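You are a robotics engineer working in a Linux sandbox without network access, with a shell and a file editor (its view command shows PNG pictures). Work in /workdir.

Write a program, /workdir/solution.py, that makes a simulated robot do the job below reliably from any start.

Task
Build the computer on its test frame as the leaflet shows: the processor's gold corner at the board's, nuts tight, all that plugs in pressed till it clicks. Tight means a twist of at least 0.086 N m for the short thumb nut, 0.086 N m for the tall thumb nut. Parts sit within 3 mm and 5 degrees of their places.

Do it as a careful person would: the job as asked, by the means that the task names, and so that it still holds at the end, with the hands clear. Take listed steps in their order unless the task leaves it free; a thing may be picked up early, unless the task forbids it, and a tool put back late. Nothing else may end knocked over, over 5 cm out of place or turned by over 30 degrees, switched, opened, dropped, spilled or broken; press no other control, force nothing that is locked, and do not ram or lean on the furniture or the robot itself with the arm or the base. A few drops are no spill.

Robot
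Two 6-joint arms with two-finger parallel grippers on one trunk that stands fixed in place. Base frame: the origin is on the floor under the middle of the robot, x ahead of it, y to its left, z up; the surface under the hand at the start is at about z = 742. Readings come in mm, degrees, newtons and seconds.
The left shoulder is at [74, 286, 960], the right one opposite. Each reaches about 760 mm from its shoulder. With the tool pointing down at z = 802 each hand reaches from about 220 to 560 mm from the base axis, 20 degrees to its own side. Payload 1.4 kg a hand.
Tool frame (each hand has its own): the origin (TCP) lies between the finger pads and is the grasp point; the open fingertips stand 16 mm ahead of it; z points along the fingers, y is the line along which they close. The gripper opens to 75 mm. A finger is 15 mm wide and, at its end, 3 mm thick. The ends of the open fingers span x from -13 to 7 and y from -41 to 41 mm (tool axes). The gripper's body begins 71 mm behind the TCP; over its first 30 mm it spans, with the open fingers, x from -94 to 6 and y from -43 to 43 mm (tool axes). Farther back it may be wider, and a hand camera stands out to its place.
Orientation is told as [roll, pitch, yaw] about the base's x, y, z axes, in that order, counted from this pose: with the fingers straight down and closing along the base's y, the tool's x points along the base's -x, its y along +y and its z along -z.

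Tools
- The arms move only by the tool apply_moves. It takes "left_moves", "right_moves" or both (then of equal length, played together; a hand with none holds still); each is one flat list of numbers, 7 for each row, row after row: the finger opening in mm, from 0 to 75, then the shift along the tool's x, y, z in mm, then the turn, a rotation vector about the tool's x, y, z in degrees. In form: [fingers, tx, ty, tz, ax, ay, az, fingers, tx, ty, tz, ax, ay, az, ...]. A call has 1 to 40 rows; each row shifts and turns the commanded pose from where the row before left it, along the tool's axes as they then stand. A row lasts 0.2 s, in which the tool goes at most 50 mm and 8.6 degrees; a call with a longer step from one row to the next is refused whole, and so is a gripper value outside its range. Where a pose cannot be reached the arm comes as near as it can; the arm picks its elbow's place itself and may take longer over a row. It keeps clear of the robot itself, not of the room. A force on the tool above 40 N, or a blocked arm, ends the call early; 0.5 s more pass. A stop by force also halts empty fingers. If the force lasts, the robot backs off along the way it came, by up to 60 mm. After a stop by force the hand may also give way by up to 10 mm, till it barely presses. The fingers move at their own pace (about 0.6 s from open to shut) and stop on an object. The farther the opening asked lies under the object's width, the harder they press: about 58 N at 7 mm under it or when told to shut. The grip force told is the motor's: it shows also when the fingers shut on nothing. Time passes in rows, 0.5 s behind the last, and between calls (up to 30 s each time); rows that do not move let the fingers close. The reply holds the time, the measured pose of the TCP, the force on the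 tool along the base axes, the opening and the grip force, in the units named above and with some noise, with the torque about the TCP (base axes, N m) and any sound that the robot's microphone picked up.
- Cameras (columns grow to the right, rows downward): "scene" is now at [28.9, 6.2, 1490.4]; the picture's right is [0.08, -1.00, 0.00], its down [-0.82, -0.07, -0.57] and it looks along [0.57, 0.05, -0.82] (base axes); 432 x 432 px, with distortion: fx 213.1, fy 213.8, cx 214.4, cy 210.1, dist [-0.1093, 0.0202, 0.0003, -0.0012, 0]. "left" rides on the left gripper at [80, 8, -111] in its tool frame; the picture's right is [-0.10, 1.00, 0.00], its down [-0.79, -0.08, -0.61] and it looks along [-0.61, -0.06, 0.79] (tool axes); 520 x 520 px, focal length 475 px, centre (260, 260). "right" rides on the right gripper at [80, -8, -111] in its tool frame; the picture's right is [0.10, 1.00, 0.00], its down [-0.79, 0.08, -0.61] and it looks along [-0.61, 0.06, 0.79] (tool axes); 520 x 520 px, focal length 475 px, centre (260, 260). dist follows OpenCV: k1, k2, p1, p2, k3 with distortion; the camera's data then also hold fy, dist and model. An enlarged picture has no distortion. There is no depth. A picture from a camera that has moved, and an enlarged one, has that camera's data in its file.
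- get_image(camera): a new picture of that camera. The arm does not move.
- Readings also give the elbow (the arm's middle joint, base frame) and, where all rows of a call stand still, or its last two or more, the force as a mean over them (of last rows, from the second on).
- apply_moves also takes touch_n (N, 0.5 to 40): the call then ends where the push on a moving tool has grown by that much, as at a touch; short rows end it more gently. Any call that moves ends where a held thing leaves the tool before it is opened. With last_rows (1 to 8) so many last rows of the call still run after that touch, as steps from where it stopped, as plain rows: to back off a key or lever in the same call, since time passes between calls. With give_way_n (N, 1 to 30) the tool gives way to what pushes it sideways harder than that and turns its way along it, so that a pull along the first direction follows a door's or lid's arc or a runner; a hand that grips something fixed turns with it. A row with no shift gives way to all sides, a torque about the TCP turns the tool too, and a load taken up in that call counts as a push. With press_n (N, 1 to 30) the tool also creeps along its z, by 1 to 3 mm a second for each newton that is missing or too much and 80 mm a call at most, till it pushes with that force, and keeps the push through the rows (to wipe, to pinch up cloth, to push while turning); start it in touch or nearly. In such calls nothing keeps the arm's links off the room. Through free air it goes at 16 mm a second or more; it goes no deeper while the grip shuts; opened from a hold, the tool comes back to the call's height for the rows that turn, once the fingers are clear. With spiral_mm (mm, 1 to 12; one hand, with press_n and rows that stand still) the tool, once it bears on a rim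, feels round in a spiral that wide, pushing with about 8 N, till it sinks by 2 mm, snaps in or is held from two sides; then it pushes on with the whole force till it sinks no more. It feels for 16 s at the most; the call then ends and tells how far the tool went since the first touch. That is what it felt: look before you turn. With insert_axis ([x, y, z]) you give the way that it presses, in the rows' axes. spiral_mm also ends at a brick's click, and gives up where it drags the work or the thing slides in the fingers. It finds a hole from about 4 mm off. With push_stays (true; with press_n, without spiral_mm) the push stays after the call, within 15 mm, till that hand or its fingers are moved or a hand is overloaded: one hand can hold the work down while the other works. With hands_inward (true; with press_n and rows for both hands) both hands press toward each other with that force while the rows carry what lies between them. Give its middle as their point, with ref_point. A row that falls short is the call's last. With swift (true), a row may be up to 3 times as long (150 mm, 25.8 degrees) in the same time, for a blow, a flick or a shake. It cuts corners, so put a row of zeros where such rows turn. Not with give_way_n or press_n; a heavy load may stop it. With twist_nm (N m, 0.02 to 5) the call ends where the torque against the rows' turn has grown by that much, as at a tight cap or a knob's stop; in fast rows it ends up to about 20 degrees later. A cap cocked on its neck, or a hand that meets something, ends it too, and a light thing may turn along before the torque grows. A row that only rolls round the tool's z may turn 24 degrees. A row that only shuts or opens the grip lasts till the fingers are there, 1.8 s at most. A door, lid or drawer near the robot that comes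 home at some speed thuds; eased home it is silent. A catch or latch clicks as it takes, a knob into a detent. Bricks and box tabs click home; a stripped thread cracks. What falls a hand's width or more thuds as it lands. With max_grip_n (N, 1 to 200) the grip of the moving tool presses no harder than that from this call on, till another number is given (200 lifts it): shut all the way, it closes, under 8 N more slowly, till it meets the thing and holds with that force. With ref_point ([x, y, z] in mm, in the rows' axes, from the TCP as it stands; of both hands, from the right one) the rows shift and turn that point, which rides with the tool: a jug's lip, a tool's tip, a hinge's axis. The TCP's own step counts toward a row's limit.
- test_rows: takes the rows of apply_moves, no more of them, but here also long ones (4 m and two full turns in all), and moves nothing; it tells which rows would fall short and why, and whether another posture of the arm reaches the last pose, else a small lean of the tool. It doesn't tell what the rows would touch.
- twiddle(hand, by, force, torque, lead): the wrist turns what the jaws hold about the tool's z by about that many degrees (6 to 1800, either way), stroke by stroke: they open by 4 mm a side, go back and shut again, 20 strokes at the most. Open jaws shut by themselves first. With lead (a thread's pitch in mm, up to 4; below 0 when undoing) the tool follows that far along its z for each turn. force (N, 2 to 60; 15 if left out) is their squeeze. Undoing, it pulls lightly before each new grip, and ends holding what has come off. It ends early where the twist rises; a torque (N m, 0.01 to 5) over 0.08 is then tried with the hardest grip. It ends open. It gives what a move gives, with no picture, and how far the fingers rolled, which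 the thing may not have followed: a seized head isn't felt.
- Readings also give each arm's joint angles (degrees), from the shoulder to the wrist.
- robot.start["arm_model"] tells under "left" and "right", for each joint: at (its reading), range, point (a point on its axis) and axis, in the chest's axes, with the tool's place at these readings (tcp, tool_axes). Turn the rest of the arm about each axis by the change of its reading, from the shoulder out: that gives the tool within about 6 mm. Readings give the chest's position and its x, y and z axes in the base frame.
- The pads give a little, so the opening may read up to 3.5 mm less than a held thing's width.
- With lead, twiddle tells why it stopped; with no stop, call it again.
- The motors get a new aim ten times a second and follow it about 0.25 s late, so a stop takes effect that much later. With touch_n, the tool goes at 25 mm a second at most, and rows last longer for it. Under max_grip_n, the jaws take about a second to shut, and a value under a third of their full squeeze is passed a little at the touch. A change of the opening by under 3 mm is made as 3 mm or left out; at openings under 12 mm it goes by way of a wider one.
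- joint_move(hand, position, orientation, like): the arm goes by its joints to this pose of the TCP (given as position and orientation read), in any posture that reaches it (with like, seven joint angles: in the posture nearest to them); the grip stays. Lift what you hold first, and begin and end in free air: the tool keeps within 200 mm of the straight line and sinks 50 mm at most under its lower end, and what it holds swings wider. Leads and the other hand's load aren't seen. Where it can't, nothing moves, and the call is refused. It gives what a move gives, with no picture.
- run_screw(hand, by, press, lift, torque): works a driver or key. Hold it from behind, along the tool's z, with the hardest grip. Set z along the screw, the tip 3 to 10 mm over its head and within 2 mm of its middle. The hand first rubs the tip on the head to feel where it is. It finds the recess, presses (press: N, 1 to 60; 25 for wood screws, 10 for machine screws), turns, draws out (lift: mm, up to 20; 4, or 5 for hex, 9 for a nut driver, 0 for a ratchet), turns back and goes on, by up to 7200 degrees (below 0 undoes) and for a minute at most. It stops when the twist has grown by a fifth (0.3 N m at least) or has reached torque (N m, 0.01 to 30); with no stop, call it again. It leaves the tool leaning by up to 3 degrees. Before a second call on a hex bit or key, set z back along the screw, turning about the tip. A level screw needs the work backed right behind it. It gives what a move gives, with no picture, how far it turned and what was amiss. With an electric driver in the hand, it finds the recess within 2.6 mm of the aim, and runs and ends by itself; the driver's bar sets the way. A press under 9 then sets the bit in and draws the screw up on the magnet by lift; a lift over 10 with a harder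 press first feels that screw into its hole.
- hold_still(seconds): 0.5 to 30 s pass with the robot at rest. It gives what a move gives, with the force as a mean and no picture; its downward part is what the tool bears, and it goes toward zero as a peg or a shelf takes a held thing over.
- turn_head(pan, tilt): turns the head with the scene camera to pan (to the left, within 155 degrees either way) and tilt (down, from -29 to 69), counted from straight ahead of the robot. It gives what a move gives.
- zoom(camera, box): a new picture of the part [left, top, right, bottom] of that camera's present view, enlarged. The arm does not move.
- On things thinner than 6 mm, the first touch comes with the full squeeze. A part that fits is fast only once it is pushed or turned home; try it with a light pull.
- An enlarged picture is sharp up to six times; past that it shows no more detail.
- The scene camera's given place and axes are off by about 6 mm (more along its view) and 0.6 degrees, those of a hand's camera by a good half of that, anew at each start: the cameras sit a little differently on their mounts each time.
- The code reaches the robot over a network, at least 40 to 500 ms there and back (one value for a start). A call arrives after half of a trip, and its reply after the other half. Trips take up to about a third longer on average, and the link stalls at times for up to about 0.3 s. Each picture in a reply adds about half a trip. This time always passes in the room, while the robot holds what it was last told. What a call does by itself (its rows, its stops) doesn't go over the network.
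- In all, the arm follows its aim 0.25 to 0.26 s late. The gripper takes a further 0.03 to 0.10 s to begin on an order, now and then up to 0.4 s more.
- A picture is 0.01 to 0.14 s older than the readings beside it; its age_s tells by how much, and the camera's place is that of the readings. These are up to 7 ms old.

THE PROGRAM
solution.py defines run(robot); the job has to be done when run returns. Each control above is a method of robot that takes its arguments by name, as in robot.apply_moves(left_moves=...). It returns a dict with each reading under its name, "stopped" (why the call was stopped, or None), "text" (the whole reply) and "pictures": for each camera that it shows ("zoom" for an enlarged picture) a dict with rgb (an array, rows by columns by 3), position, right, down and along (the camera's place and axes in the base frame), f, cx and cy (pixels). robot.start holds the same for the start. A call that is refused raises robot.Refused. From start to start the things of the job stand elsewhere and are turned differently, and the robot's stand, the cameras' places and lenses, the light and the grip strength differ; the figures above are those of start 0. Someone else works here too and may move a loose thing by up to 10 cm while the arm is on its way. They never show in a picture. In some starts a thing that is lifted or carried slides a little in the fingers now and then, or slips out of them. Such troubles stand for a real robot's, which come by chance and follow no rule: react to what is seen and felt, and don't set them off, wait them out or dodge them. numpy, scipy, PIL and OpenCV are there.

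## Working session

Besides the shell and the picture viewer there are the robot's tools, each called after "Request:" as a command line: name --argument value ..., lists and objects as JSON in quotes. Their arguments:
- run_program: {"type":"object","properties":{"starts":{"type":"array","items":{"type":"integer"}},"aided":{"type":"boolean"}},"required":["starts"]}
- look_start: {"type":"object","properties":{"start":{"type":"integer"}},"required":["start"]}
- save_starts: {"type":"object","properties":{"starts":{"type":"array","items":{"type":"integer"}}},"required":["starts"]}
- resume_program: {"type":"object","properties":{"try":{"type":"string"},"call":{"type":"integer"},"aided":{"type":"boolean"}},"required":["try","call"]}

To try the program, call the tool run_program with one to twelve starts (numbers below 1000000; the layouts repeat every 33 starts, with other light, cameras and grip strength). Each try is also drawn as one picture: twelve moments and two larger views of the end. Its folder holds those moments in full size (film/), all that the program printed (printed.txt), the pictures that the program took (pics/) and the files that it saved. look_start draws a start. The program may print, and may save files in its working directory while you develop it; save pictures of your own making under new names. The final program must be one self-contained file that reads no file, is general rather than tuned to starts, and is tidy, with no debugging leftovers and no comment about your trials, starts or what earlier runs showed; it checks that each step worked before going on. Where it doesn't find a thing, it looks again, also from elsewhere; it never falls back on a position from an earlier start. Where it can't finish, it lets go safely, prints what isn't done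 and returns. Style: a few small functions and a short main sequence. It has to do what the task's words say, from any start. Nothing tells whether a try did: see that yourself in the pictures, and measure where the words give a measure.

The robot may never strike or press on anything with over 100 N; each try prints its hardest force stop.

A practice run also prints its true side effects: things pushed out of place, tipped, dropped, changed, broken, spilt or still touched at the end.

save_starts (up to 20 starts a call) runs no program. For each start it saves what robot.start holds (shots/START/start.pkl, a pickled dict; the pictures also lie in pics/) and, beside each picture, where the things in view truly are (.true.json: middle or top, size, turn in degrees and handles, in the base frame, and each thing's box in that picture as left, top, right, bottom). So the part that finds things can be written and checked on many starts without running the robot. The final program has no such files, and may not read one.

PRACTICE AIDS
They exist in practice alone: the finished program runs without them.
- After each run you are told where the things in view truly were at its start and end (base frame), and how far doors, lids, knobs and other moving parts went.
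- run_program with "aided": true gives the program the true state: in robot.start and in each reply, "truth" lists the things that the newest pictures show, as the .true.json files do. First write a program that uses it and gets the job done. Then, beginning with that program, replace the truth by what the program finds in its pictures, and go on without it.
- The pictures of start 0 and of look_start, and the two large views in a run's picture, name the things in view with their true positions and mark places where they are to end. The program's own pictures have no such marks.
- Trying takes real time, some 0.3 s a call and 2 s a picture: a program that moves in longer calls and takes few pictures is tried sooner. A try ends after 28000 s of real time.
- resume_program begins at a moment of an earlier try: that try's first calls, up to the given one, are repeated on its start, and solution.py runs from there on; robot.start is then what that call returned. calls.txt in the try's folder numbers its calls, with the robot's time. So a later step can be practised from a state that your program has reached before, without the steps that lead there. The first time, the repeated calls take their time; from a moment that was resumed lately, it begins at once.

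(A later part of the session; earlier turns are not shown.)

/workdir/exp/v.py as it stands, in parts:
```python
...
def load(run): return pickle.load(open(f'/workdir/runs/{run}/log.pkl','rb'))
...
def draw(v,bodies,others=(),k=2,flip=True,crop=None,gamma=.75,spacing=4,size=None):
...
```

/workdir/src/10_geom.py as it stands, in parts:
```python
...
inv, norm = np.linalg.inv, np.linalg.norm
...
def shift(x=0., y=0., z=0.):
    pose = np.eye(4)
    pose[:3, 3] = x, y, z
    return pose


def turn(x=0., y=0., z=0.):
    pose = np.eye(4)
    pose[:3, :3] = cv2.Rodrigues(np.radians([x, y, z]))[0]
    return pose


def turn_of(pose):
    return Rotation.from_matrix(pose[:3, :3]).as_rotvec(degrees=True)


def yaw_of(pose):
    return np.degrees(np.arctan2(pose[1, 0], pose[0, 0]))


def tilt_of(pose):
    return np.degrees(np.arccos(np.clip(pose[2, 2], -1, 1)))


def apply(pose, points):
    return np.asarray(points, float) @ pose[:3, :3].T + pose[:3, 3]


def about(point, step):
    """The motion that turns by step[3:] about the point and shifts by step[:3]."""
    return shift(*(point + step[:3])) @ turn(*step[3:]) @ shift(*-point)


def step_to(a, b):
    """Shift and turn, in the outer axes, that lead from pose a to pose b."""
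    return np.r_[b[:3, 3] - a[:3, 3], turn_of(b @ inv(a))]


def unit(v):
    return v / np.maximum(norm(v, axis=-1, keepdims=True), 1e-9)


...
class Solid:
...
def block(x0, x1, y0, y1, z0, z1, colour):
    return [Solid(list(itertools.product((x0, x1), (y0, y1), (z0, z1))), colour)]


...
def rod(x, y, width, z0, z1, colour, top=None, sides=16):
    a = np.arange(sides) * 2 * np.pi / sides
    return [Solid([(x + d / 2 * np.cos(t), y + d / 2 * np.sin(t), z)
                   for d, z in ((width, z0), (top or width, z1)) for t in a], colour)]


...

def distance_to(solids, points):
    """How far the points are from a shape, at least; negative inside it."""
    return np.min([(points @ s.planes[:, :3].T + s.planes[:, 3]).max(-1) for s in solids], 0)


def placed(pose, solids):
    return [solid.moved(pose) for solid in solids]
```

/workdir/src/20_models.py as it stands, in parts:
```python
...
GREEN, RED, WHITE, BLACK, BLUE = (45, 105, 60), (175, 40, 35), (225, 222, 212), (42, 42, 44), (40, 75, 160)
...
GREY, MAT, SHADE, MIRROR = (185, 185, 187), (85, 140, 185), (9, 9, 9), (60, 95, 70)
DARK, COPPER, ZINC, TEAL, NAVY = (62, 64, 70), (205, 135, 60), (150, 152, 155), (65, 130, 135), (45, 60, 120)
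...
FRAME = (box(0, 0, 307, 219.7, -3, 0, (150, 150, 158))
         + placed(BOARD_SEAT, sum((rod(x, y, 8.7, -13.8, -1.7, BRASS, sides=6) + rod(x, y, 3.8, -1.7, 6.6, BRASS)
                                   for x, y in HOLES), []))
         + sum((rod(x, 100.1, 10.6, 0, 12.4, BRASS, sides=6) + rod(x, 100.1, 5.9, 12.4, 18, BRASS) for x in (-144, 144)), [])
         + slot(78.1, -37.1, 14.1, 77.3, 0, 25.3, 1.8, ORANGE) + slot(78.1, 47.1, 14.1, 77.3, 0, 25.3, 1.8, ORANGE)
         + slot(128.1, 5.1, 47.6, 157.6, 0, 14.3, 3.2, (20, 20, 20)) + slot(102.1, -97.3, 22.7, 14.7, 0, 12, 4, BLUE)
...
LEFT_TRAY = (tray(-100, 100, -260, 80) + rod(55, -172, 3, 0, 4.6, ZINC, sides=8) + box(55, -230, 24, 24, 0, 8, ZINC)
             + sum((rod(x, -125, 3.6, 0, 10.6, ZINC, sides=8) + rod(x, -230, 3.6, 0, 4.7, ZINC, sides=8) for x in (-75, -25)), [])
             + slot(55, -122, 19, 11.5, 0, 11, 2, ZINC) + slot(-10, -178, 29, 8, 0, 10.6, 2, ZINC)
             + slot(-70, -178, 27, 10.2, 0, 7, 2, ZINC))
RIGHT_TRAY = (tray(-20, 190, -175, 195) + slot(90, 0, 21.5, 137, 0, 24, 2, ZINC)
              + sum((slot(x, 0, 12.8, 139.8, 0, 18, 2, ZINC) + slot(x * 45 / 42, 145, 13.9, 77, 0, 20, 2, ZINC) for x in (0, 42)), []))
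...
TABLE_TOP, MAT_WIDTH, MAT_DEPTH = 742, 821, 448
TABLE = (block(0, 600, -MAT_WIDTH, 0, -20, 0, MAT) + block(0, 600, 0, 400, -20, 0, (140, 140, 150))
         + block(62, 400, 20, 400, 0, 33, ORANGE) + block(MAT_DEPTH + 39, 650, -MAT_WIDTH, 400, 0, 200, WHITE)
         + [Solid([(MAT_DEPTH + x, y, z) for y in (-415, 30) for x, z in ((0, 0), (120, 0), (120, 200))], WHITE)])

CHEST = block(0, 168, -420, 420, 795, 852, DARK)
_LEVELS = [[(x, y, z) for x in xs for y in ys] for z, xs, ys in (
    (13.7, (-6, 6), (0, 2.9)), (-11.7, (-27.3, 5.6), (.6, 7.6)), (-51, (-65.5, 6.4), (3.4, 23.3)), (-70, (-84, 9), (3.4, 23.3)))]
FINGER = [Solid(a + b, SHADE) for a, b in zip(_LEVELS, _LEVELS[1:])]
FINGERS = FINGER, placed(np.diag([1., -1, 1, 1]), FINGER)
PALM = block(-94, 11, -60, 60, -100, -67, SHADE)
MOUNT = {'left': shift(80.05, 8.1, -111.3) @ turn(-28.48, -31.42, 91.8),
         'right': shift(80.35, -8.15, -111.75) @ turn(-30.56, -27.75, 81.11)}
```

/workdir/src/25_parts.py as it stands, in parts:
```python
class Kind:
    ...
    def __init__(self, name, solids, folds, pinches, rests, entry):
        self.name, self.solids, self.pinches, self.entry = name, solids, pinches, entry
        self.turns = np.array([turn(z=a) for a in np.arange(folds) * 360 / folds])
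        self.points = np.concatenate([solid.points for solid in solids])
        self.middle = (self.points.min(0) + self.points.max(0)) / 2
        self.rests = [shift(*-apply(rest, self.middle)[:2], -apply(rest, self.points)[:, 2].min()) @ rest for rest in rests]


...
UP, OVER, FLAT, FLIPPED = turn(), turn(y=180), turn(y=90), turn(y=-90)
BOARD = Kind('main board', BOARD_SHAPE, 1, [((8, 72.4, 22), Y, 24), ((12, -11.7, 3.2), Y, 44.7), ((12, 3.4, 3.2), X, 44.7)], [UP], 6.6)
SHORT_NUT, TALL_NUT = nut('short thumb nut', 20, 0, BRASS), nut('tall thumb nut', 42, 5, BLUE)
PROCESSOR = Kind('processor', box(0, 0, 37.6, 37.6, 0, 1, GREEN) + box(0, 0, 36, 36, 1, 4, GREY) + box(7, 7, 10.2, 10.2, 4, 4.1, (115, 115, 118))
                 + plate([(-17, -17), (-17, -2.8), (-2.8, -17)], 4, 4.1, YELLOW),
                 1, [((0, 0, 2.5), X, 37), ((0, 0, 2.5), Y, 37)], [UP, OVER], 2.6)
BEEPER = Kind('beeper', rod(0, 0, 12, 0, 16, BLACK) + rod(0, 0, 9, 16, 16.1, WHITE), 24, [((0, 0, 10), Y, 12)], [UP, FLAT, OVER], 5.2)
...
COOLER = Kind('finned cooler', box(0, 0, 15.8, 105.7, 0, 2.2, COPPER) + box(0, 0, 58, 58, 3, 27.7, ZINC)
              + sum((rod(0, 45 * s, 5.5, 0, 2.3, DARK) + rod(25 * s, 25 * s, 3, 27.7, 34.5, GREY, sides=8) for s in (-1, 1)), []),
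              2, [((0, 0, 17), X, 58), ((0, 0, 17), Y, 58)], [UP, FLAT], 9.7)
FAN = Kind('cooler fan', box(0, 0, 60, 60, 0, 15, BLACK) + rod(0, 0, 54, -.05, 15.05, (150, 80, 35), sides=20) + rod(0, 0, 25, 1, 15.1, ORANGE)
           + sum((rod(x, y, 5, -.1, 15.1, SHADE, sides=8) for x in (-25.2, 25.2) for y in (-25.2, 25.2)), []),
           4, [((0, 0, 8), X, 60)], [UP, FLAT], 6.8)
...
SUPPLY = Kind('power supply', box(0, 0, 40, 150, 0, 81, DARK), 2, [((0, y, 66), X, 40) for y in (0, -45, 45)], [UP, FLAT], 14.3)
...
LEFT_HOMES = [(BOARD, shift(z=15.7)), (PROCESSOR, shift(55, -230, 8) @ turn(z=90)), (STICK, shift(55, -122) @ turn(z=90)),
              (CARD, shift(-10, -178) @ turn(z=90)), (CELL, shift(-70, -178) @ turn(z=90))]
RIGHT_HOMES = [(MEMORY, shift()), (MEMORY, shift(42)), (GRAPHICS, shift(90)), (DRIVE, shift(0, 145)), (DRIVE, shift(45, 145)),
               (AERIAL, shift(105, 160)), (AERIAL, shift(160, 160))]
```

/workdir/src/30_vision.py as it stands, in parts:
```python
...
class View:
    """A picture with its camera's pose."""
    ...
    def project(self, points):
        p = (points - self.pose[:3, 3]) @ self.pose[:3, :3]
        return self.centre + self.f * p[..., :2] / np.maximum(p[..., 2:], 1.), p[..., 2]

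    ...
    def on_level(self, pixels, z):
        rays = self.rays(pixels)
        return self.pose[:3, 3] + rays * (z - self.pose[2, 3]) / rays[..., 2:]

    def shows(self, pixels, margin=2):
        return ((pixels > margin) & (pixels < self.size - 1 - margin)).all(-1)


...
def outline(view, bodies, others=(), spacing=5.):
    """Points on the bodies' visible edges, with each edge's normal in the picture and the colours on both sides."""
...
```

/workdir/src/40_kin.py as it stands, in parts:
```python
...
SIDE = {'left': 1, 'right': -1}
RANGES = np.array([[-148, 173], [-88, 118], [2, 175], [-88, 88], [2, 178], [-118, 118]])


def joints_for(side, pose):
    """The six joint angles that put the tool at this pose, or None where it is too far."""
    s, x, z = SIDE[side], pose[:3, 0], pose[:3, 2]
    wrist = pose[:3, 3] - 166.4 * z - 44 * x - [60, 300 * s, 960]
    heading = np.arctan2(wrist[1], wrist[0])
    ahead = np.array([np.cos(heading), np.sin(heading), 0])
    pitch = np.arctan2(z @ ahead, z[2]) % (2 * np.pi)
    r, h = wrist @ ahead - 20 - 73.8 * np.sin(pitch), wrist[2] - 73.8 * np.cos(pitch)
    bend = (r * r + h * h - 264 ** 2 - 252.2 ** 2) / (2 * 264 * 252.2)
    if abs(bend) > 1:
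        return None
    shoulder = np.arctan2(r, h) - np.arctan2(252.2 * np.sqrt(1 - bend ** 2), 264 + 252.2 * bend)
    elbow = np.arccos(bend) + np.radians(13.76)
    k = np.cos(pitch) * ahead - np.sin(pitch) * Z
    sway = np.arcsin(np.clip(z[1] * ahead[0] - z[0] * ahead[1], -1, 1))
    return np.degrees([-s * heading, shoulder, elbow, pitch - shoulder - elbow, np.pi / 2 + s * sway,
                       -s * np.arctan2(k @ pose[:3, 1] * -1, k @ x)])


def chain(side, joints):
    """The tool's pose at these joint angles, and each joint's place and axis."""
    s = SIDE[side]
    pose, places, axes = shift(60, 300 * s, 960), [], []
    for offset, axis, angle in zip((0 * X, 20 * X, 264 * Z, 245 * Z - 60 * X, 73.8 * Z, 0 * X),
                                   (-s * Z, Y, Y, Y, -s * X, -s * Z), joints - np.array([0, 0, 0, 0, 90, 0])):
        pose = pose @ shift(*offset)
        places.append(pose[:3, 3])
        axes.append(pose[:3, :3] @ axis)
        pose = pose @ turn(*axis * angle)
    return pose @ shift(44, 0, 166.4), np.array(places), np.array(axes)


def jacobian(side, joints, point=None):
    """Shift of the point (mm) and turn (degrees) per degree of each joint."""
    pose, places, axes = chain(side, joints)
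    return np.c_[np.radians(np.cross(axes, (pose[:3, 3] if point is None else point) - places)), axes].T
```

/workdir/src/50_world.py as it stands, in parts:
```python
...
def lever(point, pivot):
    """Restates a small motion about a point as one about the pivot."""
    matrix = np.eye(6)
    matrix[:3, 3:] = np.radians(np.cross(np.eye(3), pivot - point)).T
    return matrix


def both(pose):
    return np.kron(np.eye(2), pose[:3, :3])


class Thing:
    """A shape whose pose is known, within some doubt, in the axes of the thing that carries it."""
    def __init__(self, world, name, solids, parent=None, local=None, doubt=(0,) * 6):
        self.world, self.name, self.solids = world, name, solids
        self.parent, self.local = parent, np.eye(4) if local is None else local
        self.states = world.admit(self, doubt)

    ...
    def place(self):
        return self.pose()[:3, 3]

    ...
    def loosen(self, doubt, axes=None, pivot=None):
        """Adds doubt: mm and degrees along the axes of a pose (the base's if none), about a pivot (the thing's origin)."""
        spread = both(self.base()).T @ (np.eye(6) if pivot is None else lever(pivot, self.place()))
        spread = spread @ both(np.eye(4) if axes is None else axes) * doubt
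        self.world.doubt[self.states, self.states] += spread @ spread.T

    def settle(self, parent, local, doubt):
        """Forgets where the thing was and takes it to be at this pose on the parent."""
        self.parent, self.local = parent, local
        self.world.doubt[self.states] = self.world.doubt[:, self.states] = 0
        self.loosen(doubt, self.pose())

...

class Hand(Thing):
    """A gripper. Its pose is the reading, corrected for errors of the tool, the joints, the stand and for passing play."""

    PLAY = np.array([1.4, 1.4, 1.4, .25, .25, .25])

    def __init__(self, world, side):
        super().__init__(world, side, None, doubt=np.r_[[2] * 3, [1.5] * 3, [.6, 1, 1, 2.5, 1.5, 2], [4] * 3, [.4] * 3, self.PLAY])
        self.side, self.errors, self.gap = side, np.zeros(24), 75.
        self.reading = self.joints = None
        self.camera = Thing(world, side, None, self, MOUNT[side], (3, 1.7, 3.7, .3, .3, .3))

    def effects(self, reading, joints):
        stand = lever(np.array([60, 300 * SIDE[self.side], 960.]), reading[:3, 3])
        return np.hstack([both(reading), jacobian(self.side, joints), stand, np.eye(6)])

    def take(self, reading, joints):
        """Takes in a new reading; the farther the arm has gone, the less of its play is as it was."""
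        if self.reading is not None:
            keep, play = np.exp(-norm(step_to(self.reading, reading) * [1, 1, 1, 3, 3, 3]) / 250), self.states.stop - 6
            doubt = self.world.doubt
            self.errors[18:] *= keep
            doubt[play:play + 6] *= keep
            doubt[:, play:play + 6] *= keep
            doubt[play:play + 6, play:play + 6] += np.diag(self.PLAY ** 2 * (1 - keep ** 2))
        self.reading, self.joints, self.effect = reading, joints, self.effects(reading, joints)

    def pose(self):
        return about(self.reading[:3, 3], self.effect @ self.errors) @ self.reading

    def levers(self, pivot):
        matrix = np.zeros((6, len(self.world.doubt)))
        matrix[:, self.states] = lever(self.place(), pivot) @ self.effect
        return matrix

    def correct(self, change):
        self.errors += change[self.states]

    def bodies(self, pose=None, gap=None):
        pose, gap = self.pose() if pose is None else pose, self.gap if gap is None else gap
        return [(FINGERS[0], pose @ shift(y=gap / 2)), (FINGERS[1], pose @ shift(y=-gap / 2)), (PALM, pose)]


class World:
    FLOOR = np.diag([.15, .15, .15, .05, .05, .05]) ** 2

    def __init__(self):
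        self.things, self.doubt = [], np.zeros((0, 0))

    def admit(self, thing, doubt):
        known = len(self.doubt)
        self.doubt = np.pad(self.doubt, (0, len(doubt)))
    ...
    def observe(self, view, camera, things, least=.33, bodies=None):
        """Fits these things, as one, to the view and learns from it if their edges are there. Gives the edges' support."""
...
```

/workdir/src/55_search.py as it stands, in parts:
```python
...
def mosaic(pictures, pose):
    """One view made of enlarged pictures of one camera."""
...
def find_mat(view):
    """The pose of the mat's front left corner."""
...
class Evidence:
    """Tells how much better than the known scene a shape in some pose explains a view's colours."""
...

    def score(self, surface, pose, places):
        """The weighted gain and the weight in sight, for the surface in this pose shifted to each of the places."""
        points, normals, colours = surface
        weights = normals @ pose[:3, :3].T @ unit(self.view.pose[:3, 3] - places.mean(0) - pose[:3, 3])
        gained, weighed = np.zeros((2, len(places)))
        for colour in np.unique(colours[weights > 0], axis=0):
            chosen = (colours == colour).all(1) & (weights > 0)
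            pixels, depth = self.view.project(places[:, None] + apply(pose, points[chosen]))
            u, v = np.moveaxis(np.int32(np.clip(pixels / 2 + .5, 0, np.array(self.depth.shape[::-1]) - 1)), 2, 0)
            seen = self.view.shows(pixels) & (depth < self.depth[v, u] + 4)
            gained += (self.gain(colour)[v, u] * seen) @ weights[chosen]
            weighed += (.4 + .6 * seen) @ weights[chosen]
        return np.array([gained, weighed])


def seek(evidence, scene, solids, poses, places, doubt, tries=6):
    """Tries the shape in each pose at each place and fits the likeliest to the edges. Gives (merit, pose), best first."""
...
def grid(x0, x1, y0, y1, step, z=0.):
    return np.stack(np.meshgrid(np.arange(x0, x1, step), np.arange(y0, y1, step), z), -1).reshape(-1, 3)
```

```bash
cd /workdir; python - <<'E'
s=open('src/40_kin.py').read()
a=s.index('def joints_for'); b=s.index('def chain')
s=s[:a]+'''def joints_for(side, poses):
    """The six joint angles that put the tool at a pose (or at each of many); the arm is stretched out where it is too far."""
    s, x, y, z = SIDE[side], poses[..., :3, 0], poses[..., :3, 1], poses[..., :3, 2]
    wrist = poses[..., :3, 3] - 166.4 * z - 44 * x - [60, 300 * s, 960]
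    heading = np.arctan2(wrist[..., 1], wrist[..., 0])
    ahead = unit(wrist * [1, 1, 0])
    pitch = np.arctan2((z * ahead).sum(-1), z[..., 2]) % (2 * np.pi)
    r, h = (wrist * ahead).sum(-1) - 20 - 73.8 * np.sin(pitch), wrist[..., 2] - 73.8 * np.cos(pitch)
    bend = np.arccos(np.clip((r * r + h * h - 264 ** 2 - 252.2 ** 2) / (2 * 264 * 252.2), -1, np.cos(np.radians(12))))
    shoulder = np.arctan2(r, h) - np.arctan2(252.2 * np.sin(bend), 264 + 252.2 * np.cos(bend))
    elbow = bend + np.radians(13.76)
    k = np.cos(pitch)[..., None] * ahead - np.sin(pitch)[..., None] * Z
    sway = np.arcsin(np.clip(np.cross(ahead, z)[..., 2], -1, 1))
    return np.degrees(np.stack([-s * heading, shoulder, elbow, pitch - shoulder - elbow, np.pi / 2 + s * sway,
                                s * np.arctan2((k * y).sum(-1), (k * x).sum(-1))], -1))


def strain(joints):
    """A cost that grows as the joints near the ends of their ranges; infinite where they leave no room for corrections."""
    room = np.minimum(joints - RANGES[:, 0], RANGES[:, 1] - joints)
    return np.where(room.min(-1) < 4, np.inf, (6 / np.maximum(room, 4) ** 2 * [4, 4, 30, 4, 4, 4]).sum(-1))


'''+s[b:]
s=s.replace("RANGES = np.array([[-148, 173], [-88, 118], [2, 175], [-88, 88], [2, 178], [-118, 118]])",
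"RANGES = np.array([[-148, 173], [-88, 118], [25, 172], [-88, 88], [2, 178], [-118, 118]])\nSTIFFNESS = np.array([80, 80, 80, 12, 10, 10])  # N m per radian")
open('src/40_kin.py','w').write(s)

s=open('src/50_world.py').read()
a=s.index('class Hand'); b=s.index('class World')
s=s[:a]+'''class Hand(Thing):
    """A gripper. Its pose is the reading, corrected for errors of the tool, the joints, the stand and for passing play."""

    PLAY = np.array([1.4, 1.4, 1.4, .25, .25, .25])

    def __init__(self, world, side):
        super().__init__(world, side, None, doubt=np.r_[[2] * 3, [1.5] * 3, [.6, 1, 1, 2.5, 1.5, 2], [4] * 3, [.4] * 3, self.PLAY])
        self.side, self.shoulder = side, np.array([60, 300 * SIDE[side], 960.])
        self.errors, self.gap, self.joints = np.zeros((4, 6)), 75., None
        self.camera = Thing(world, side, None, self, MOUNT[side], (3, 1.7, 3.7, .3, .3, .3))

    def take(self, reading):
        """Takes in a new reading; the farther the arm has gone, the less of its play is as it was."""
        if self.joints is not None:
            keep = np.exp(-norm(step_to(chain(self.side, self.joints)[0], reading) * [1, 1, 1, 3, 3, 3]) / 250)
            doubt, play = self.world.doubt, slice(self.states.stop - 6, self.states.stop)
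            self.errors[3] *= keep
            doubt[play] *= keep
            doubt[:, play] *= keep
            doubt[play, play] += np.diag(self.PLAY ** 2 * (1 - keep ** 2))
        self.joints = joints_for(self.side, reading)
        self.local = self.pose_at(self.joints)

    def pose_at(self, joints):
        tool, offsets, stand, play = self.errors
        pose = about(self.shoulder, stand) @ chain(self.side, joints + offsets)[0] @ about(0 * Z, tool)
        return about(pose[:3, 3], play) @ pose

    def joints_at(self, poses):
        """What the joints will read when the tool truly is at a pose, or at each of many."""
        tool, offsets, stand, play = self.errors
        plain = inv(about(0 * Z, play)) @ poses
        plain[..., :3, 3] = poses[..., :3, 3] - play[:3]
        return joints_for(self.side, inv(about(self.shoulder, stand)) @ plain @ inv(about(0 * Z, tool))) - offsets

    def levers(self, pivot):
        matrix = np.zeros((6, len(self.world.doubt)))
        matrix[:, self.states] = lever(self.place(), pivot) @ np.hstack(
            [both(self.local), jacobian(self.side, self.joints), lever(self.shoulder, self.place()), np.eye(6)])
        return matrix

    def correct(self, change):
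        self.errors += change[self.states].reshape(4, 6)
        self.local = self.pose_at(self.joints)

    def bodies(self):
        return gripper(self.local, self.gap)


'''+s[b:]
s=s.replace("        self.parent, self.local = parent, np.eye(4) if local is None else local\n","        self.parent, self.local = parent, np.eye(4) if local is None else local\n")
open('src/50_world.py','w').write(s)

s=open('src/20_models.py').read()
a=s.index("\n         + [Solid([(MAT_DEPTH + x"); b=s.index("\n",a+5)
s=s[:a]+"\n         + sum((block(MAT_DEPTH + d, 600, -415, 30, 0, 1.7 * d + 25, WHITE) for d in (0, 15, 30, 45)), []))"+s[b:]
s=s.replace("CHEST = block(0, 168, -420, 420, 795, 852, DARK)\n","CHEST = block(0, 168, -420, 420, 795, 852, DARK) + rod(60, 300, 110, 852, 1000, DARK) + rod(60, -300, 110, 852, 1000, DARK)\nTIP = 13.7\n")
s=s.replace("    (13.7, (-6, 6)","    (TIP, (-6, 6)")
s=s.replace("PALM = block(-94, 11, -60, 60, -100, -67, SHADE)\n","PALM = block(-94, 11, -60, 60, -100, -70, SHADE)\nWRIST = rod(-44, 0, 70, -200, -100, SHADE, sides=8) + block(0, 96, -22, 22, -128, -97, SHADE)\n")
s+='''

def gripper(pose, gap):
    return [(FINGERS[0], pose @ shift(y=gap / 2)), (FINGERS[1], pose @ shift(y=-gap / 2)), (PALM, pose)]
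'''
open('src/20_models.py','w').write(s)
E
cat > src/57_room.py <<'E'


# ---------------------------------------------------------------- room to move

def dots(solids, spacing):
    """Points spread over the edges and faces of a shape."""
    found = []
    for solid in solids:
        for corners in solid.points[ConvexHull(solid.points).simplices]:
            n = int(norm(corners - corners[[1, 2, 0]], axis=1).max() / spacing * 1.5) + 1
            found += [np.array([(i, j, n - i - j) for i in range(n + 1) for j in range(n + 1 - i)]) @ corners / n]
    found = np.concatenate(found)
    corners = np.concatenate([solid.points for solid in solids])
    return np.r_[corners, found[np.unique(np.round(found / spacing), axis=0, return_index=True)[1]]]


FINGER_DOTS = [dots([solid], spacing) for solid, spacing in zip(FINGER, (4, 10, 20))]
BODY_DOTS = dots(PALM + WRIST, 22)


def hand_dots(gap):
    """Points on the gripper in three groups, from the fingertips back."""
    tips, middle, roots = (np.r_[p + gap / 2 * Y, p * [1, -1, 1] - gap / 2 * Y] for p in FINGER_DOTS)
    return tips, middle, np.r_[roots, BODY_DOTS]


class Heights:
    """The height of everything on the table, as a map; whatever clears it can also be lifted straight up."""

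    CORNER, CELL, SHAPE = np.array([0, -800]), 1.25, (680, 1280)

    def __init__(self, bodies):
        self.maps = {0: np.full(self.SHAPE, TABLE_TOP - 30, np.float32)}
        for points in sorted((apply(pose, s.points) for solids, pose in bodies for s in solids), key=lambda p: p[:, 2].max()):
            corners = cv2.convexHull(np.int32((points[:, :2] - self.CORNER)[:, ::-1] / self.CELL * 16))
            cv2.fillConvexPoly(self.maps[0], corners, float(points[:, 2].max()), shift=4)

    def at(self, points, margin=0):
        """The greatest height within the margin of each point; with a margin below 0, the least."""
        if margin not in self.maps:
            disc = cv2.getStructuringElement(cv2.MORPH_ELLIPSE, (2 * round(abs(margin) / self.CELL) + 1,) * 2)
            self.maps[margin] = (cv2.dilate if margin > 0 else cv2.erode)(self.maps[0], disc)
        cells = np.clip((points[..., :2] - self.CORNER) / self.CELL + .5, 0, np.array(self.SHAPE) - 1).astype(int)
        return self.maps[margin][cells[..., 0], cells[..., 1]]

    def headroom(self, poses, points, margin):
        """For each pose, how far the points, taken that much wider, are above everything."""
        moved = np.float32(points) @ np.float32(poses[:, :3, :3]).transpose(0, 2, 1) + np.float32(poses[:, None, :3, 3])
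        return (moved[..., 2] - self.at(moved, margin)).min(1)

    def squeeze(self, poses, gap):
        """For each pose, a cost for how little room the gripper has there; infinite where it would touch."""
        cost = np.zeros(len(poses))
        for points, margins, least in zip(hand_dots(gap), ((1.3, 4), (4, 9), (9, 18)), (.4, 2, 4)):
            free = np.flatnonzero(np.isfinite(cost))
            room = self.headroom(poses[free], points, margins[0])
            cost[free] += np.where(room < least, np.inf, least / np.maximum(room, least))
            free = free[room >= least]
            cost[free] += .7 * (self.headroom(poses[free], points, margins[1]) < 0)
        return cost
E
cat > src/60_arm.py <<'E'


# ---------------------------------------------------------------- moving the arms

class Trouble(Exception):
    """A step did not go as planned."""


class Arm(Hand):
    """A hand that can be moved. Its aim is the commanded joints, its bias how far the aim has to lead them in free air."""

    def __init__(self, bench, side):
        super().__init__(bench.world, side)
        self.bench, self.load, self.opening, self.bias = bench, None, 75., np.zeros(6)
        self.read(bench.robot.start)
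        self.aim = self.joints

    def read(self, reply):
        reading = shift(*reply[self.side + '_position'])
        reading[:3, :3] = Rotation.from_euler('xyz', reply[self.side + '_orientation'], degrees=True).as_matrix() * [-1, 1, -1]
        self.take(reading)
        self.gap, self.force = reply[self.side + '_finger_gap'], np.array(reply[self.side + '_contact_force'])

    def steps(self, aims):
        """The aims with enough between them that each is one row from the one before."""
        found, last = [], self.aim
        for aim in aims:
            step = jacobian(self.side, last) @ (aim - last)
            count = int(max(norm(step[:3]) / 40, norm(step[3:]) / 7.5, abs(aim - last).max() / 12)) + 1
            found += list(np.linspace(last, aim, count + 1)[1:])
            last = aim
        return found

    def rows(self, aims):
        poses = [chain(self.side, aim)[0] for aim in [self.aim, *aims]]
        steps = [inv(a) @ b for a, b in zip(poses, poses[1:])]
        return [round(float(v), 4) for step in steps for v in (self.opening, *step[:3, 3], *turn_of(step))]

    def follow(self, aims, **options):
        return self.bench.play({self: self.steps(aims)}, **options)

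    def grip(self, opening, **options):
        self.opening = opening
        return self.follow([self.aim], **options)

    def line(self, pose):
        """The joints along the straight way to a pose."""
        step = step_to(self.pose(), pose)
        count = int(max(norm(step[:3]) / 15, norm(step[3:]) / 5)) + 1
        return self.joints_at(np.array([about(self.place(), step * (k + 1) / count) @ self.pose() for k in range(count)]))

    def glide(self, pose, trust=.6, **options):
        """Goes straight to a pose and, as far as the way is trusted to be free, learns the bias from where the arm stops."""
        reply = self.follow(self.line(pose) + self.bias, **options)
        self.bias += trust * (np.clip(self.aim - self.joints, -5, 5) - self.bias)
        return reply

    def reach(self, pose, within, point=0 * Z, tries=5):
        """Glides to a pose until a point of the tool is within so many mm of its place, or twice that in height."""
        for _ in range(tries):
            self.glide(pose)
            if norm((apply(pose, point) - apply(self.pose(), point)) * [1, 1, .5]) < within:
                return True
        return False

    def route(self, pose):
        """The joints on a way up, over everything and down to a pose."""
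        goal, heights = self.joints_at(pose), self.bench.heights(self.load)
        points = np.concatenate(hand_dots(self.opening if not self.load else self.gap)
                                + ((apply(self.load.local, self.load.kind.dots),) if self.load else ()))
        poses = np.array([self.pose_at(q) for q in np.linspace(self.joints, goal, int(abs(goal - self.joints).max() / 3) + 3)])
        height = poses[:, 2, 3] + np.maximum(20 - heights.headroom(poses, points, 18), 0)
        poses[:, 2, 3] = np.minimum(np.maximum.accumulate(height), np.maximum.accumulate(height[::-1])[::-1])
        over = self.joints_at(poses)
        over = np.r_[over[:1], over[:-1:2], over[-1:], over[-1:]]
        down = [shift(z=z) @ pose for z in np.arange(0, poses[-1, 2, 3] - pose[2, 3] + 1, 25)[::-1]]
        return np.clip(np.r_[self.line(poses[0]), over, self.joints_at(np.array(down))], RANGES[:, 0], RANGES[:, 1])

    def travel(self, pose):
        self.follow(self.route(pose) + self.bias)
        self.bias = np.clip(self.aim - self.joints, -5, 5)
        if self.load:
            self.load.loosen((.5, .1, .5, .3, 1, .3), self.pose(), self.place())

    def park(self):
        pose = shift(150, 520 * SIDE[self.side], 1000) @ turn(z=40 * SIDE[self.side]) @ OVER
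        if norm(pose[:3, 3] - self.place()) > 40:
            self.travel(pose)

    def lead(self, force, point):
        """How far the aim has to lead the joints for the hand to push with a force at a point."""
        return np.degrees(np.degrees(jacobian(self.side, self.joints, point)[:3]).T @ force / 1000 / STIFFNESS)
E
cat > src/65_bench.py <<'E'


# ---------------------------------------------------------------- the bench: the robot and all that it knows

class Part(Thing):
    """One part of the computer. It has no shape in the world while it is not known where it is."""

    def __init__(self, world, kind):
        super().__init__(world, kind.name, None)
        self.kind, self.stray, self.fitted = kind, True, False

    def put(self, parent, local, doubt, stray=False):
        self.settle(parent, local, doubt)
        self.solids, self.stray = self.kind.solids, stray

    def middle(self):
        return apply(self.pose(), self.kind.middle)


class Bench:
    def __init__(self, robot):
        self.robot, self.world = robot, World()
        self.arms = [Arm(self, side) for side in SIDE]
        self.head, self.lens, self.table, self.frame, *self.trays = (
            Thing(self.world, name, None) for name in ('head', 'lens', 'table', 'frame', 'left tray', 'right tray'))
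        Thing(self.world, 'chest', CHEST)
        self.parts = [Part(self.world, kind) for kind in [kind for kind, _ in LEFT_HOMES + RIGHT_HOMES] + STRAYS]
        self.board, self.sounds = self.parts[0], ''

    def call(self, name, **arguments):
        reply = getattr(self.robot, name)(**arguments)
        for arm in self.arms if 'left_position' in reply else ():
            arm.read(reply)
        return reply

    def play(self, aims, **options):
        """Leads one arm or both through their aims. Where the robot stops early or falls short, this raises Trouble."""
        count = max(map(len, aims.values()))
        aims = {arm: list(way) + [way[-1]] * (count - len(way)) for arm, way in aims.items()}
        for first in range(0, count, 40):
            rows = {arm.side + '_moves': arm.rows(way[first:first + 40]) for arm, way in aims.items()}
            reply = self.call('apply_moves', **rows, **options)
            failed = reply['stopped'] or 'out of reach' in reply['text']
            for arm, way in aims.items():
                arm.aim = arm.joints if failed else way[first:first + 40][-1]
            if failed:
                raise Trouble(reply['stopped'] or 'a pose was out of reach')
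        return reply

    def heights(self, *without):
        return Heights(self.world.bodies([*without, *self.arms]))

    def picture(self, arm=None, points=None):
        """A view of a hand's camera (the head's if none), enlarged round these points if there are any."""
        name, camera = (arm.side, arm.camera) if arm else ('scene', self.head)
        if points is None:
            view = View(self.call('get_image', camera=name)['pictures'][name])
        else:
            view = View(self.call('zoom', camera=name, box=self.box_round(name, camera, points))['pictures']['zoom'])
        if arm:
            arm.take(view.told @ inv(MOUNT[name]))
        view.pose = camera.pose()
        return view

    def pixels_of(self, name, camera, points):
        lens, local = self.robot.start['pictures'][name], apply(inv(camera.pose()), points)
        flat, (k1, k2, *_) = local[:, :2] / np.maximum(local[:, 2:], 1), lens.get('dist', (0, 0))
        square = (flat ** 2).sum(1, keepdims=True)
        return [lens['cx'], lens['cy']] + lens['f'] * flat * (1 + k1 * square + k2 * square ** 2), len(lens['rgb'])

    def box_round(self, name, camera, points):
        pixels, size = self.pixels_of(name, camera, points)
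        pixels = pixels.clip(0, size)
        half = np.clip(np.ptp(pixels, axis=0).max() / 2 + size / 25, size / 10, size / 2)
        centre = np.clip((pixels.min(0) + pixels.max(0)) / 2, half, size - half)
        return [float(v) for v in np.r_[centre - half, centre + half]]

    def landmarks(self):
        return [thing for thing in (self.board, self.frame, *self.trays) if thing.solids and not isinstance(thing.parent, Arm)]

    def orient(self, view, camera, least=150):
        """Learns from the large things in a view where its camera is, and where they are."""
        hands = [body for arm in self.arms for body in arm.bodies()]
        for thing in self.landmarks():
            if len(outline(view, thing.bodies(), hands)[0]) > least:
                self.world.observe(view, camera, [thing])

    def look(self, arm):
        view = self.picture(arm)
        self.orient(view, arm.camera)
        return view

    def examine(self, arm, part, around=()):
        """Fits a part to an enlarged picture of it and of the points around it. Tells whether it is there."""
        view = self.picture(arm, np.r_[apply(part.pose(), part.kind.points), np.reshape(around, (-1, 3))])
        camera = arm.camera if arm else self.head
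        if len(around):
            self.orient(view, camera, 60)
        return bool(self.world.observe(view, camera, [part]))

    def overview(self):
        """A sharp view of the whole table from the head."""
        (low, high), pictures = np.sort(self.pixels_of('scene', self.head, grid(165, 790, -580, 600, 20, TABLE_TOP))[0], 0)[[0, -1]], []
        size = len(self.robot.start['pictures']['scene']['rgb'])
        side = max(size / 6, (high[1] - low[1]) / 2 + 4)
        for left in np.linspace(low[0], high[0] - side, int((high[0] - low[0]) / (side - 8)) + 1).clip(0, size - side):
            for top in (low[1], high[1] - side):
                box = [float(v) for v in (left, top, left + side, top + side)]
                pictures.append(self.call('zoom', camera='scene', box=box)['pictures']['zoom'])
        return mosaic(pictures, self.head.pose())
E
python - <<'E'
s=open('/workdir/src/25_parts.py').read()
s+="STRAYS = [SUPPLY, FAN, COOLER, TALL_NUT, TALL_NUT, SHORT_NUT, SHORT_NUT, BEEPER]\n"
s=s.replace("        self.middle =","        self.dots = dots(solids, 6)\n        self.middle =")
open('/workdir/src/25_parts.py','w').write(s)
s=open('/workdir/src/57_room.py').read()
a=s.index('def dots'); b=s.index('FINGER_DOTS =')
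g=open('/workdir/src/10_geom.py').read()
g=g.replace('def distance_to',s[a:b]+'def distance_to')
open('/workdir/src/10_geom.py','w').write(g); open('/workdir/src/57_room.py','w').write(s[:a]+s[b:])
E
cat > src/70_find.py <<'E'


# ---------------------------------------------------------------- finding the things

def survey(bench):
    """With the arms aside, finds the mat, the trays with what stands on them, the frame and the stray parts."""
    bench.call('turn_head', pan=0, tilt=60)
    bench.head.settle(None, bench.picture().told, (5, 5, 8, .6, .6, .6))
    for arm in bench.arms:
        arm.park()
    view = bench.overview()
    bench.table.solids, bench.table.local = TABLE, find_mat(view)
    x, y = bench.table.place()[:2]
    for thing, solids, homes, turns, places in (
            (bench.trays[0], LEFT_TRAY, LEFT_HOMES, range(-110, -69, 5), grid(x + 150, x + 450, y - 260, y - 20, 8, 748)),
            (bench.trays[1], RIGHT_TRAY, RIGHT_HOMES, range(-110, -69, 3), grid(x + 100, x + 360, y - 740, y - 480, 6, 748)),
            (bench.frame, FRAME, [], range(0, 360, 5), grid(x + 80, x + 400, y - 580, y - 240, 10, 749))):
        scene, whole = bench.world.bodies(), solids + sum((placed(home, kind.solids) for kind, home in homes), [])
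        merit, pose = seek([Evidence(view, scene)], scene, whole, [turn(z=a) for a in turns], places, (8, 8, 4, .5, .5, 4), 3)[0]
        if merit < .06:
            raise Trouble(f'the {thing.name} is not in sight')
        thing.solids = solids
        thing.settle(None, shift(*view.on_level(view.project(pose[:3, 3])[0], places[0, 2])) @ turn(z=yaw_of(pose)), (4, 4, .3, .05, .05, 1))
        bench.world.observe(view, bench.head, [thing], .2, [(whole, thing.pose())])
        for kind, home in homes:
            part = next(part for part in bench.parts if part.kind is kind and not part.solids)
            part.put(thing, home, (1, 1, .3, .1, .1, .5) if kind in (BOARD, PROCESSOR) else (.7, 1, .4, .7, 2.5, 1))
    bench.orient(view, bench.head)
    bench.table.local = find_mat(view)
    for part in bench.parts:
        if not part.solids:
            spot(bench, part, [view], on_mat(bench))


def on_mat(bench, step=4):
    x, y = bench.table.place()[:2]
    return grid(x, x + MAT_DEPTH + 30, y - MAT_WIDTH, y + 30, step)


def spot(bench, part, views, places):
    """Searches the views for a part that lies or stands near one of the places. Tells whether it is found."""
    kind, part.solids = part.kind, None
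    scene, size = bench.world.bodies(), norm(np.ptp(kind.points, axis=0))
    places[:, 2] = Heights(bench.world.bodies([*bench.arms, *(p for p in bench.parts if p is not bench.board)])).at(places, -6)
    evidence = [Evidence(view, scene) for view in views]
    places = places[np.any([e.suggests(kind.solids, places + min(size / 4, 25) * Z, size / 4) for e in evidence], 0)]
    if not len(places):
        return False
    poses = [turn(z=a) @ rest for rest in kind.rests
             for a in np.arange(0, 360 / len(kind.turns) if abs(rest[2, 2]) > .9 else 360, min(20, 700 / size))]
    found = seek(evidence, scene, kind.solids, poses, places, (3, 3, 2.5, *[200 / size] * 2, 8))
    merit, pose = found[0]
    if merit > .12:
        part.put(None, pose, (1.5, 1.5, 1.5, 3, 3, 3), stray=True)
    bench.found = found
    return merit > .12
E
python - <<'E'
s=open('/workdir/src/55_search.py').read()
s=s.replace('''    def score(self''','''    def cells(self, pixels):
        return tuple(np.moveaxis(np.int32(np.clip(pixels[..., ::-1] / 2 + .5, 0, np.array(self.depth.shape) - 1)), -1, 0))

    def suggests(self, solids, points, radius):
        """Whether there is some unexplained colour of the shape round each point."""
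        pixels, depth = self.view.project(points)
        gain = np.max([self.gain(solid.colour) for solid in solids], 0).clip(0)
        width = int(radius * self.view.f / max(np.median(depth), 100)) + 1
        return self.view.shows(pixels) & (cv2.blur(gain, (width, width))[self.cells(pixels)] > .1)

    def score(self''')
s=s.replace('''            u, v = np.moveaxis(np.int32(np.clip(pixels / 2 + .5, 0, np.array(self.depth.shape[::-1]) - 1)), 2, 0)
            seen = self.view.shows(pixels) & (depth < self.depth[v, u] + 4)
            gained += (self.gain(colour)[v, u] * seen) @ weights[chosen]''','''            cells = self.cells(pixels)
            seen = self.view.shows(pixels) & (depth < self.depth[cells] + 4)
            gained += (self.gain(colour)[cells] * seen) @ weights[chosen]''')
open('/workdir/src/55_search.py','w').write(s)
E
cat > exp/fake.py <<'E'
def truth(s):
    out={}
    for n in('scene','left','right'):
        for t in json.load(open(f'/workdir/shots/{s}/pics/000_{n}.true.json'))['things']:
            l=out.setdefault(t['name'],[])
            if not any(norm(np.array(t['centre'])-u['centre'])<3 for u in l): l.append(t)
    return out
def surveyed(s):
    R=pickle.load(open(f'/workdir/runs/006_start{s}/survey.pkl','rb')); pics=[r['pictures']['zoom'] for r in R[1:]]
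    class Fake:
        start=globals()['start'](s)
        def turn_head(self,**k): return {}
        def get_image(self,camera): return R[0]
    b=Bench(Fake())
    for a in b.arms:
        a.take(shift(150,520*SIDE[a.side],1000)@turn(z=40*SIDE[a.side])@OVER); a.aim=a.joints
    def ov(): b.view=mosaic(pics,b.head.pose()); return b.view
    b.overview=ov; survey(b); return b
E
cat > /tmp/a.py <<'E'
exec(open('exp/v.py').read()); exec(open('exp/fake.py').read())
_spot=spot
def spot(b,p,*a):
    t=time.time(); b.found=[(0,np.eye(4))]; r=_spot(b,p,*a); m,P=b.found[0]
    rival=max([f for f,Q in b.found if norm(apply(Q,p.kind.middle)-apply(P,p.kind.middle))>15]+[0]); alt=max([f for f,Q in b.found if norm(apply(Q,p.kind.middle)-apply(P,p.kind.middle))<=15 and Q[:3,2]@P[:3,2]<.7]+[0])
    b.note=getattr(b,'note','')+'%s %.2f/%.2f/%.2f t%.0f %.0fs| '%(p.name[:5],m,alt,rival,tilt_of(P),time.time()-t)
    b.ims=getattr(b,'ims',[])+[draw(b.view,[(p.kind.solids,P)],flip=False,crop=(b.view.project(apply(P,p.kind.middle))[0],int(norm(np.ptp(p.kind.points,axis=0))*1.3+35)),size=150,spacing=5)]
    return r
for s in map(int,sys.argv[1:]):
    b=surveyed(s); print(s,b.note,flush=True); cv2.imwrite('/tmp/s%d.png'%s,np.hstack(b.ims))
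E
python /tmp/a.py 0 1 2 3 4 5 & python /tmp/a.py 6 7 8 9 10 11; wait; python -c "
import cv2,numpy as np
I=[cv2.imread('/tmp/s%d.png'%s) for s in range(12)]; cv2.imwrite('/tmp/m.png',np.vstack(I))"
```

```text
6 power 0.16/0.00/0.10 t0 21s| coole 0.34/0.00/0.07 t0 5s| finne 0.03/0.00/0.02 t90 13s| tall  0.36/0.16/0.18 t85 5s| tall  0.18/0.03/0.03 t85 4s| short 0.41/0.14/0.34 t90 4s| short 0.34/0.13/0.16 t90 5s| beepe 0.42/0.00/0.17 t89 5s| 
0 power 0.12/0.00/0.07 t0 22s| coole 0.07/0.03/0.06 t89 5s| finne 0.02/0.01/0.02 t90 18s| tall  0.34/0.18/0.18 t85 4s| tall  0.18/0.11/0.06 t84 6s| short 0.11/0.07/0.10 t178 4s| short 0.11/0.07/0.10 t178 3s| beepe 0.22/0.00/0.19 t92 4s| 
7 power 0.41/0.00/0.10 t0 18s| coole 0.31/0.00/0.07 t1 5s| finne 0.02/0.01/0.02 t90 12s| tall  0.35/0.13/0.07 t85 4s| tall  0.13/0.06/0.03 t85 5s| short 0.28/0.00/0.27 t90 6s| short 0.32/0.08/0.14 t89 4s| beepe 0.29/0.00/0.25 t88 4s| 
1 power 0.60/0.00/0.12 t0 23s| coole 0.29/0.00/0.08 t0 4s| finne 0.03/0.02/0.01 t90 16s| tall  0.38/0.13/0.08 t85 4s| tall  0.08/0.08/0.02 t87 4s| short 0.14/0.09/0.00 t91 4s| short 0.25/0.00/0.06 t90 3s| beepe 0.38/0.00/0.27 t85 3s| 
8 power 0.47/0.00/0.12 t0 19s| coole 0.31/0.00/0.06 t6 5s| finne 0.02/0.01/0.01 t90 12s| tall  0.45/0.12/0.44 t85 4s| tall  0.44/0.12/0.01 t84 4s| short 0.34/0.13/0.33 t90 5s| short 0.33/0.08/0.13 t90 4s| beepe 0.29/0.16/0.15 t86 4s| 
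2 power 0.12/0.00/0.11 t0 19s| coole 0.04/0.03/0.01 t90 5s| finne 0.05/0.00/0.04 t90 23s| tall  0.36/0.13/0.35 t85 4s| tall  0.35/0.07/0.05 t0 5s| short 0.22/0.05/0.12 t89 3s| short 0.12/0.08/0.07 t91 4s| beepe 0.29/0.17/0.22 t90 3s| 
9 power 0.13/0.00/0.13 t0 19s| coole 0.32/0.00/0.07 t0 5s| finne 0.03/0.00/0.02 t90 19s| tall  0.31/0.12/0.28 t85 4s| tall  0.16/0.13/0.10 t86 4s| short 0.10/0.10/0.00 t87 3s| short 0.10/0.10/0.00 t87 3s| beepe 0.17/0.16/0.06 t178 6s| 
3 power 0.10/0.07/0.08 t90 17s| coole 0.05/0.00/0.02 t90 8s| finne 0.02/0.00/0.02 t90 14s| tall  0.39/0.14/0.39 t85 6s| tall  0.39/0.22/0.03 t85 4s| short 0.17/0.10/0.07 t90 4s| short 0.12/0.06/0.10 t89 4s| beepe 0.16/0.00/0.14 t91 4s| 
10 power 0.47/0.00/0.11 t0 14s| coole 0.26/0.00/0.06 t1 4s| finne 0.02/0.00/0.02 t90 15s| tall  0.31/0.11/0.21 t85 3s| tall  0.21/0.07/0.05 t91 4s| short 0.19/0.07/0.18 t91 3s| short 0.18/0.08/0.09 t90 4s| beepe 0.10/0.08/0.10 t92 5s| 
4 power 0.45/0.00/0.12 t0 15s| coole 0.32/0.00/0.07 t1 4s| finne 0.05/0.00/0.04 t91 9s| tall  0.42/0.00/0.32 t0 5s| tall  0.18/0.08/0.01 t83 4s| short 0.17/0.09/0.14 t93 4s| short 0.14/0.12/0.13 t96 3s| beepe 0.39/0.38/0.12 t89 3s| 
11 power 0.11/0.00/0.09 t0 17s| coole 0.06/0.00/0.03 t90 6s| finne 0.03/0.02/0.01 t90 18s| tall  0.35/0.11/0.22 t85 4s| tall  0.22/0.08/0.03 t85 4s| short 0.10/0.09/0.07 t88 3s| short 0.10/0.09/0.07 t88 3s| beepe 0.25/0.10/0.20 t179 4s| 
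5 power 0.15/0.00/0.13 t0 20s| coole 0.31/0.00/0.07 t0 6s| finne 0.02/0.01/0.01 t90 11s| tall  0.49/0.10/0.31 t85 4s| tall  0.31/0.15/0.00 t85 2s| short 0.32/0.11/0.10 t89 2s| short 0.12/0.10/0.00 t2 2s| beepe 0.24/0.18/0.18 t178 2s| 
```

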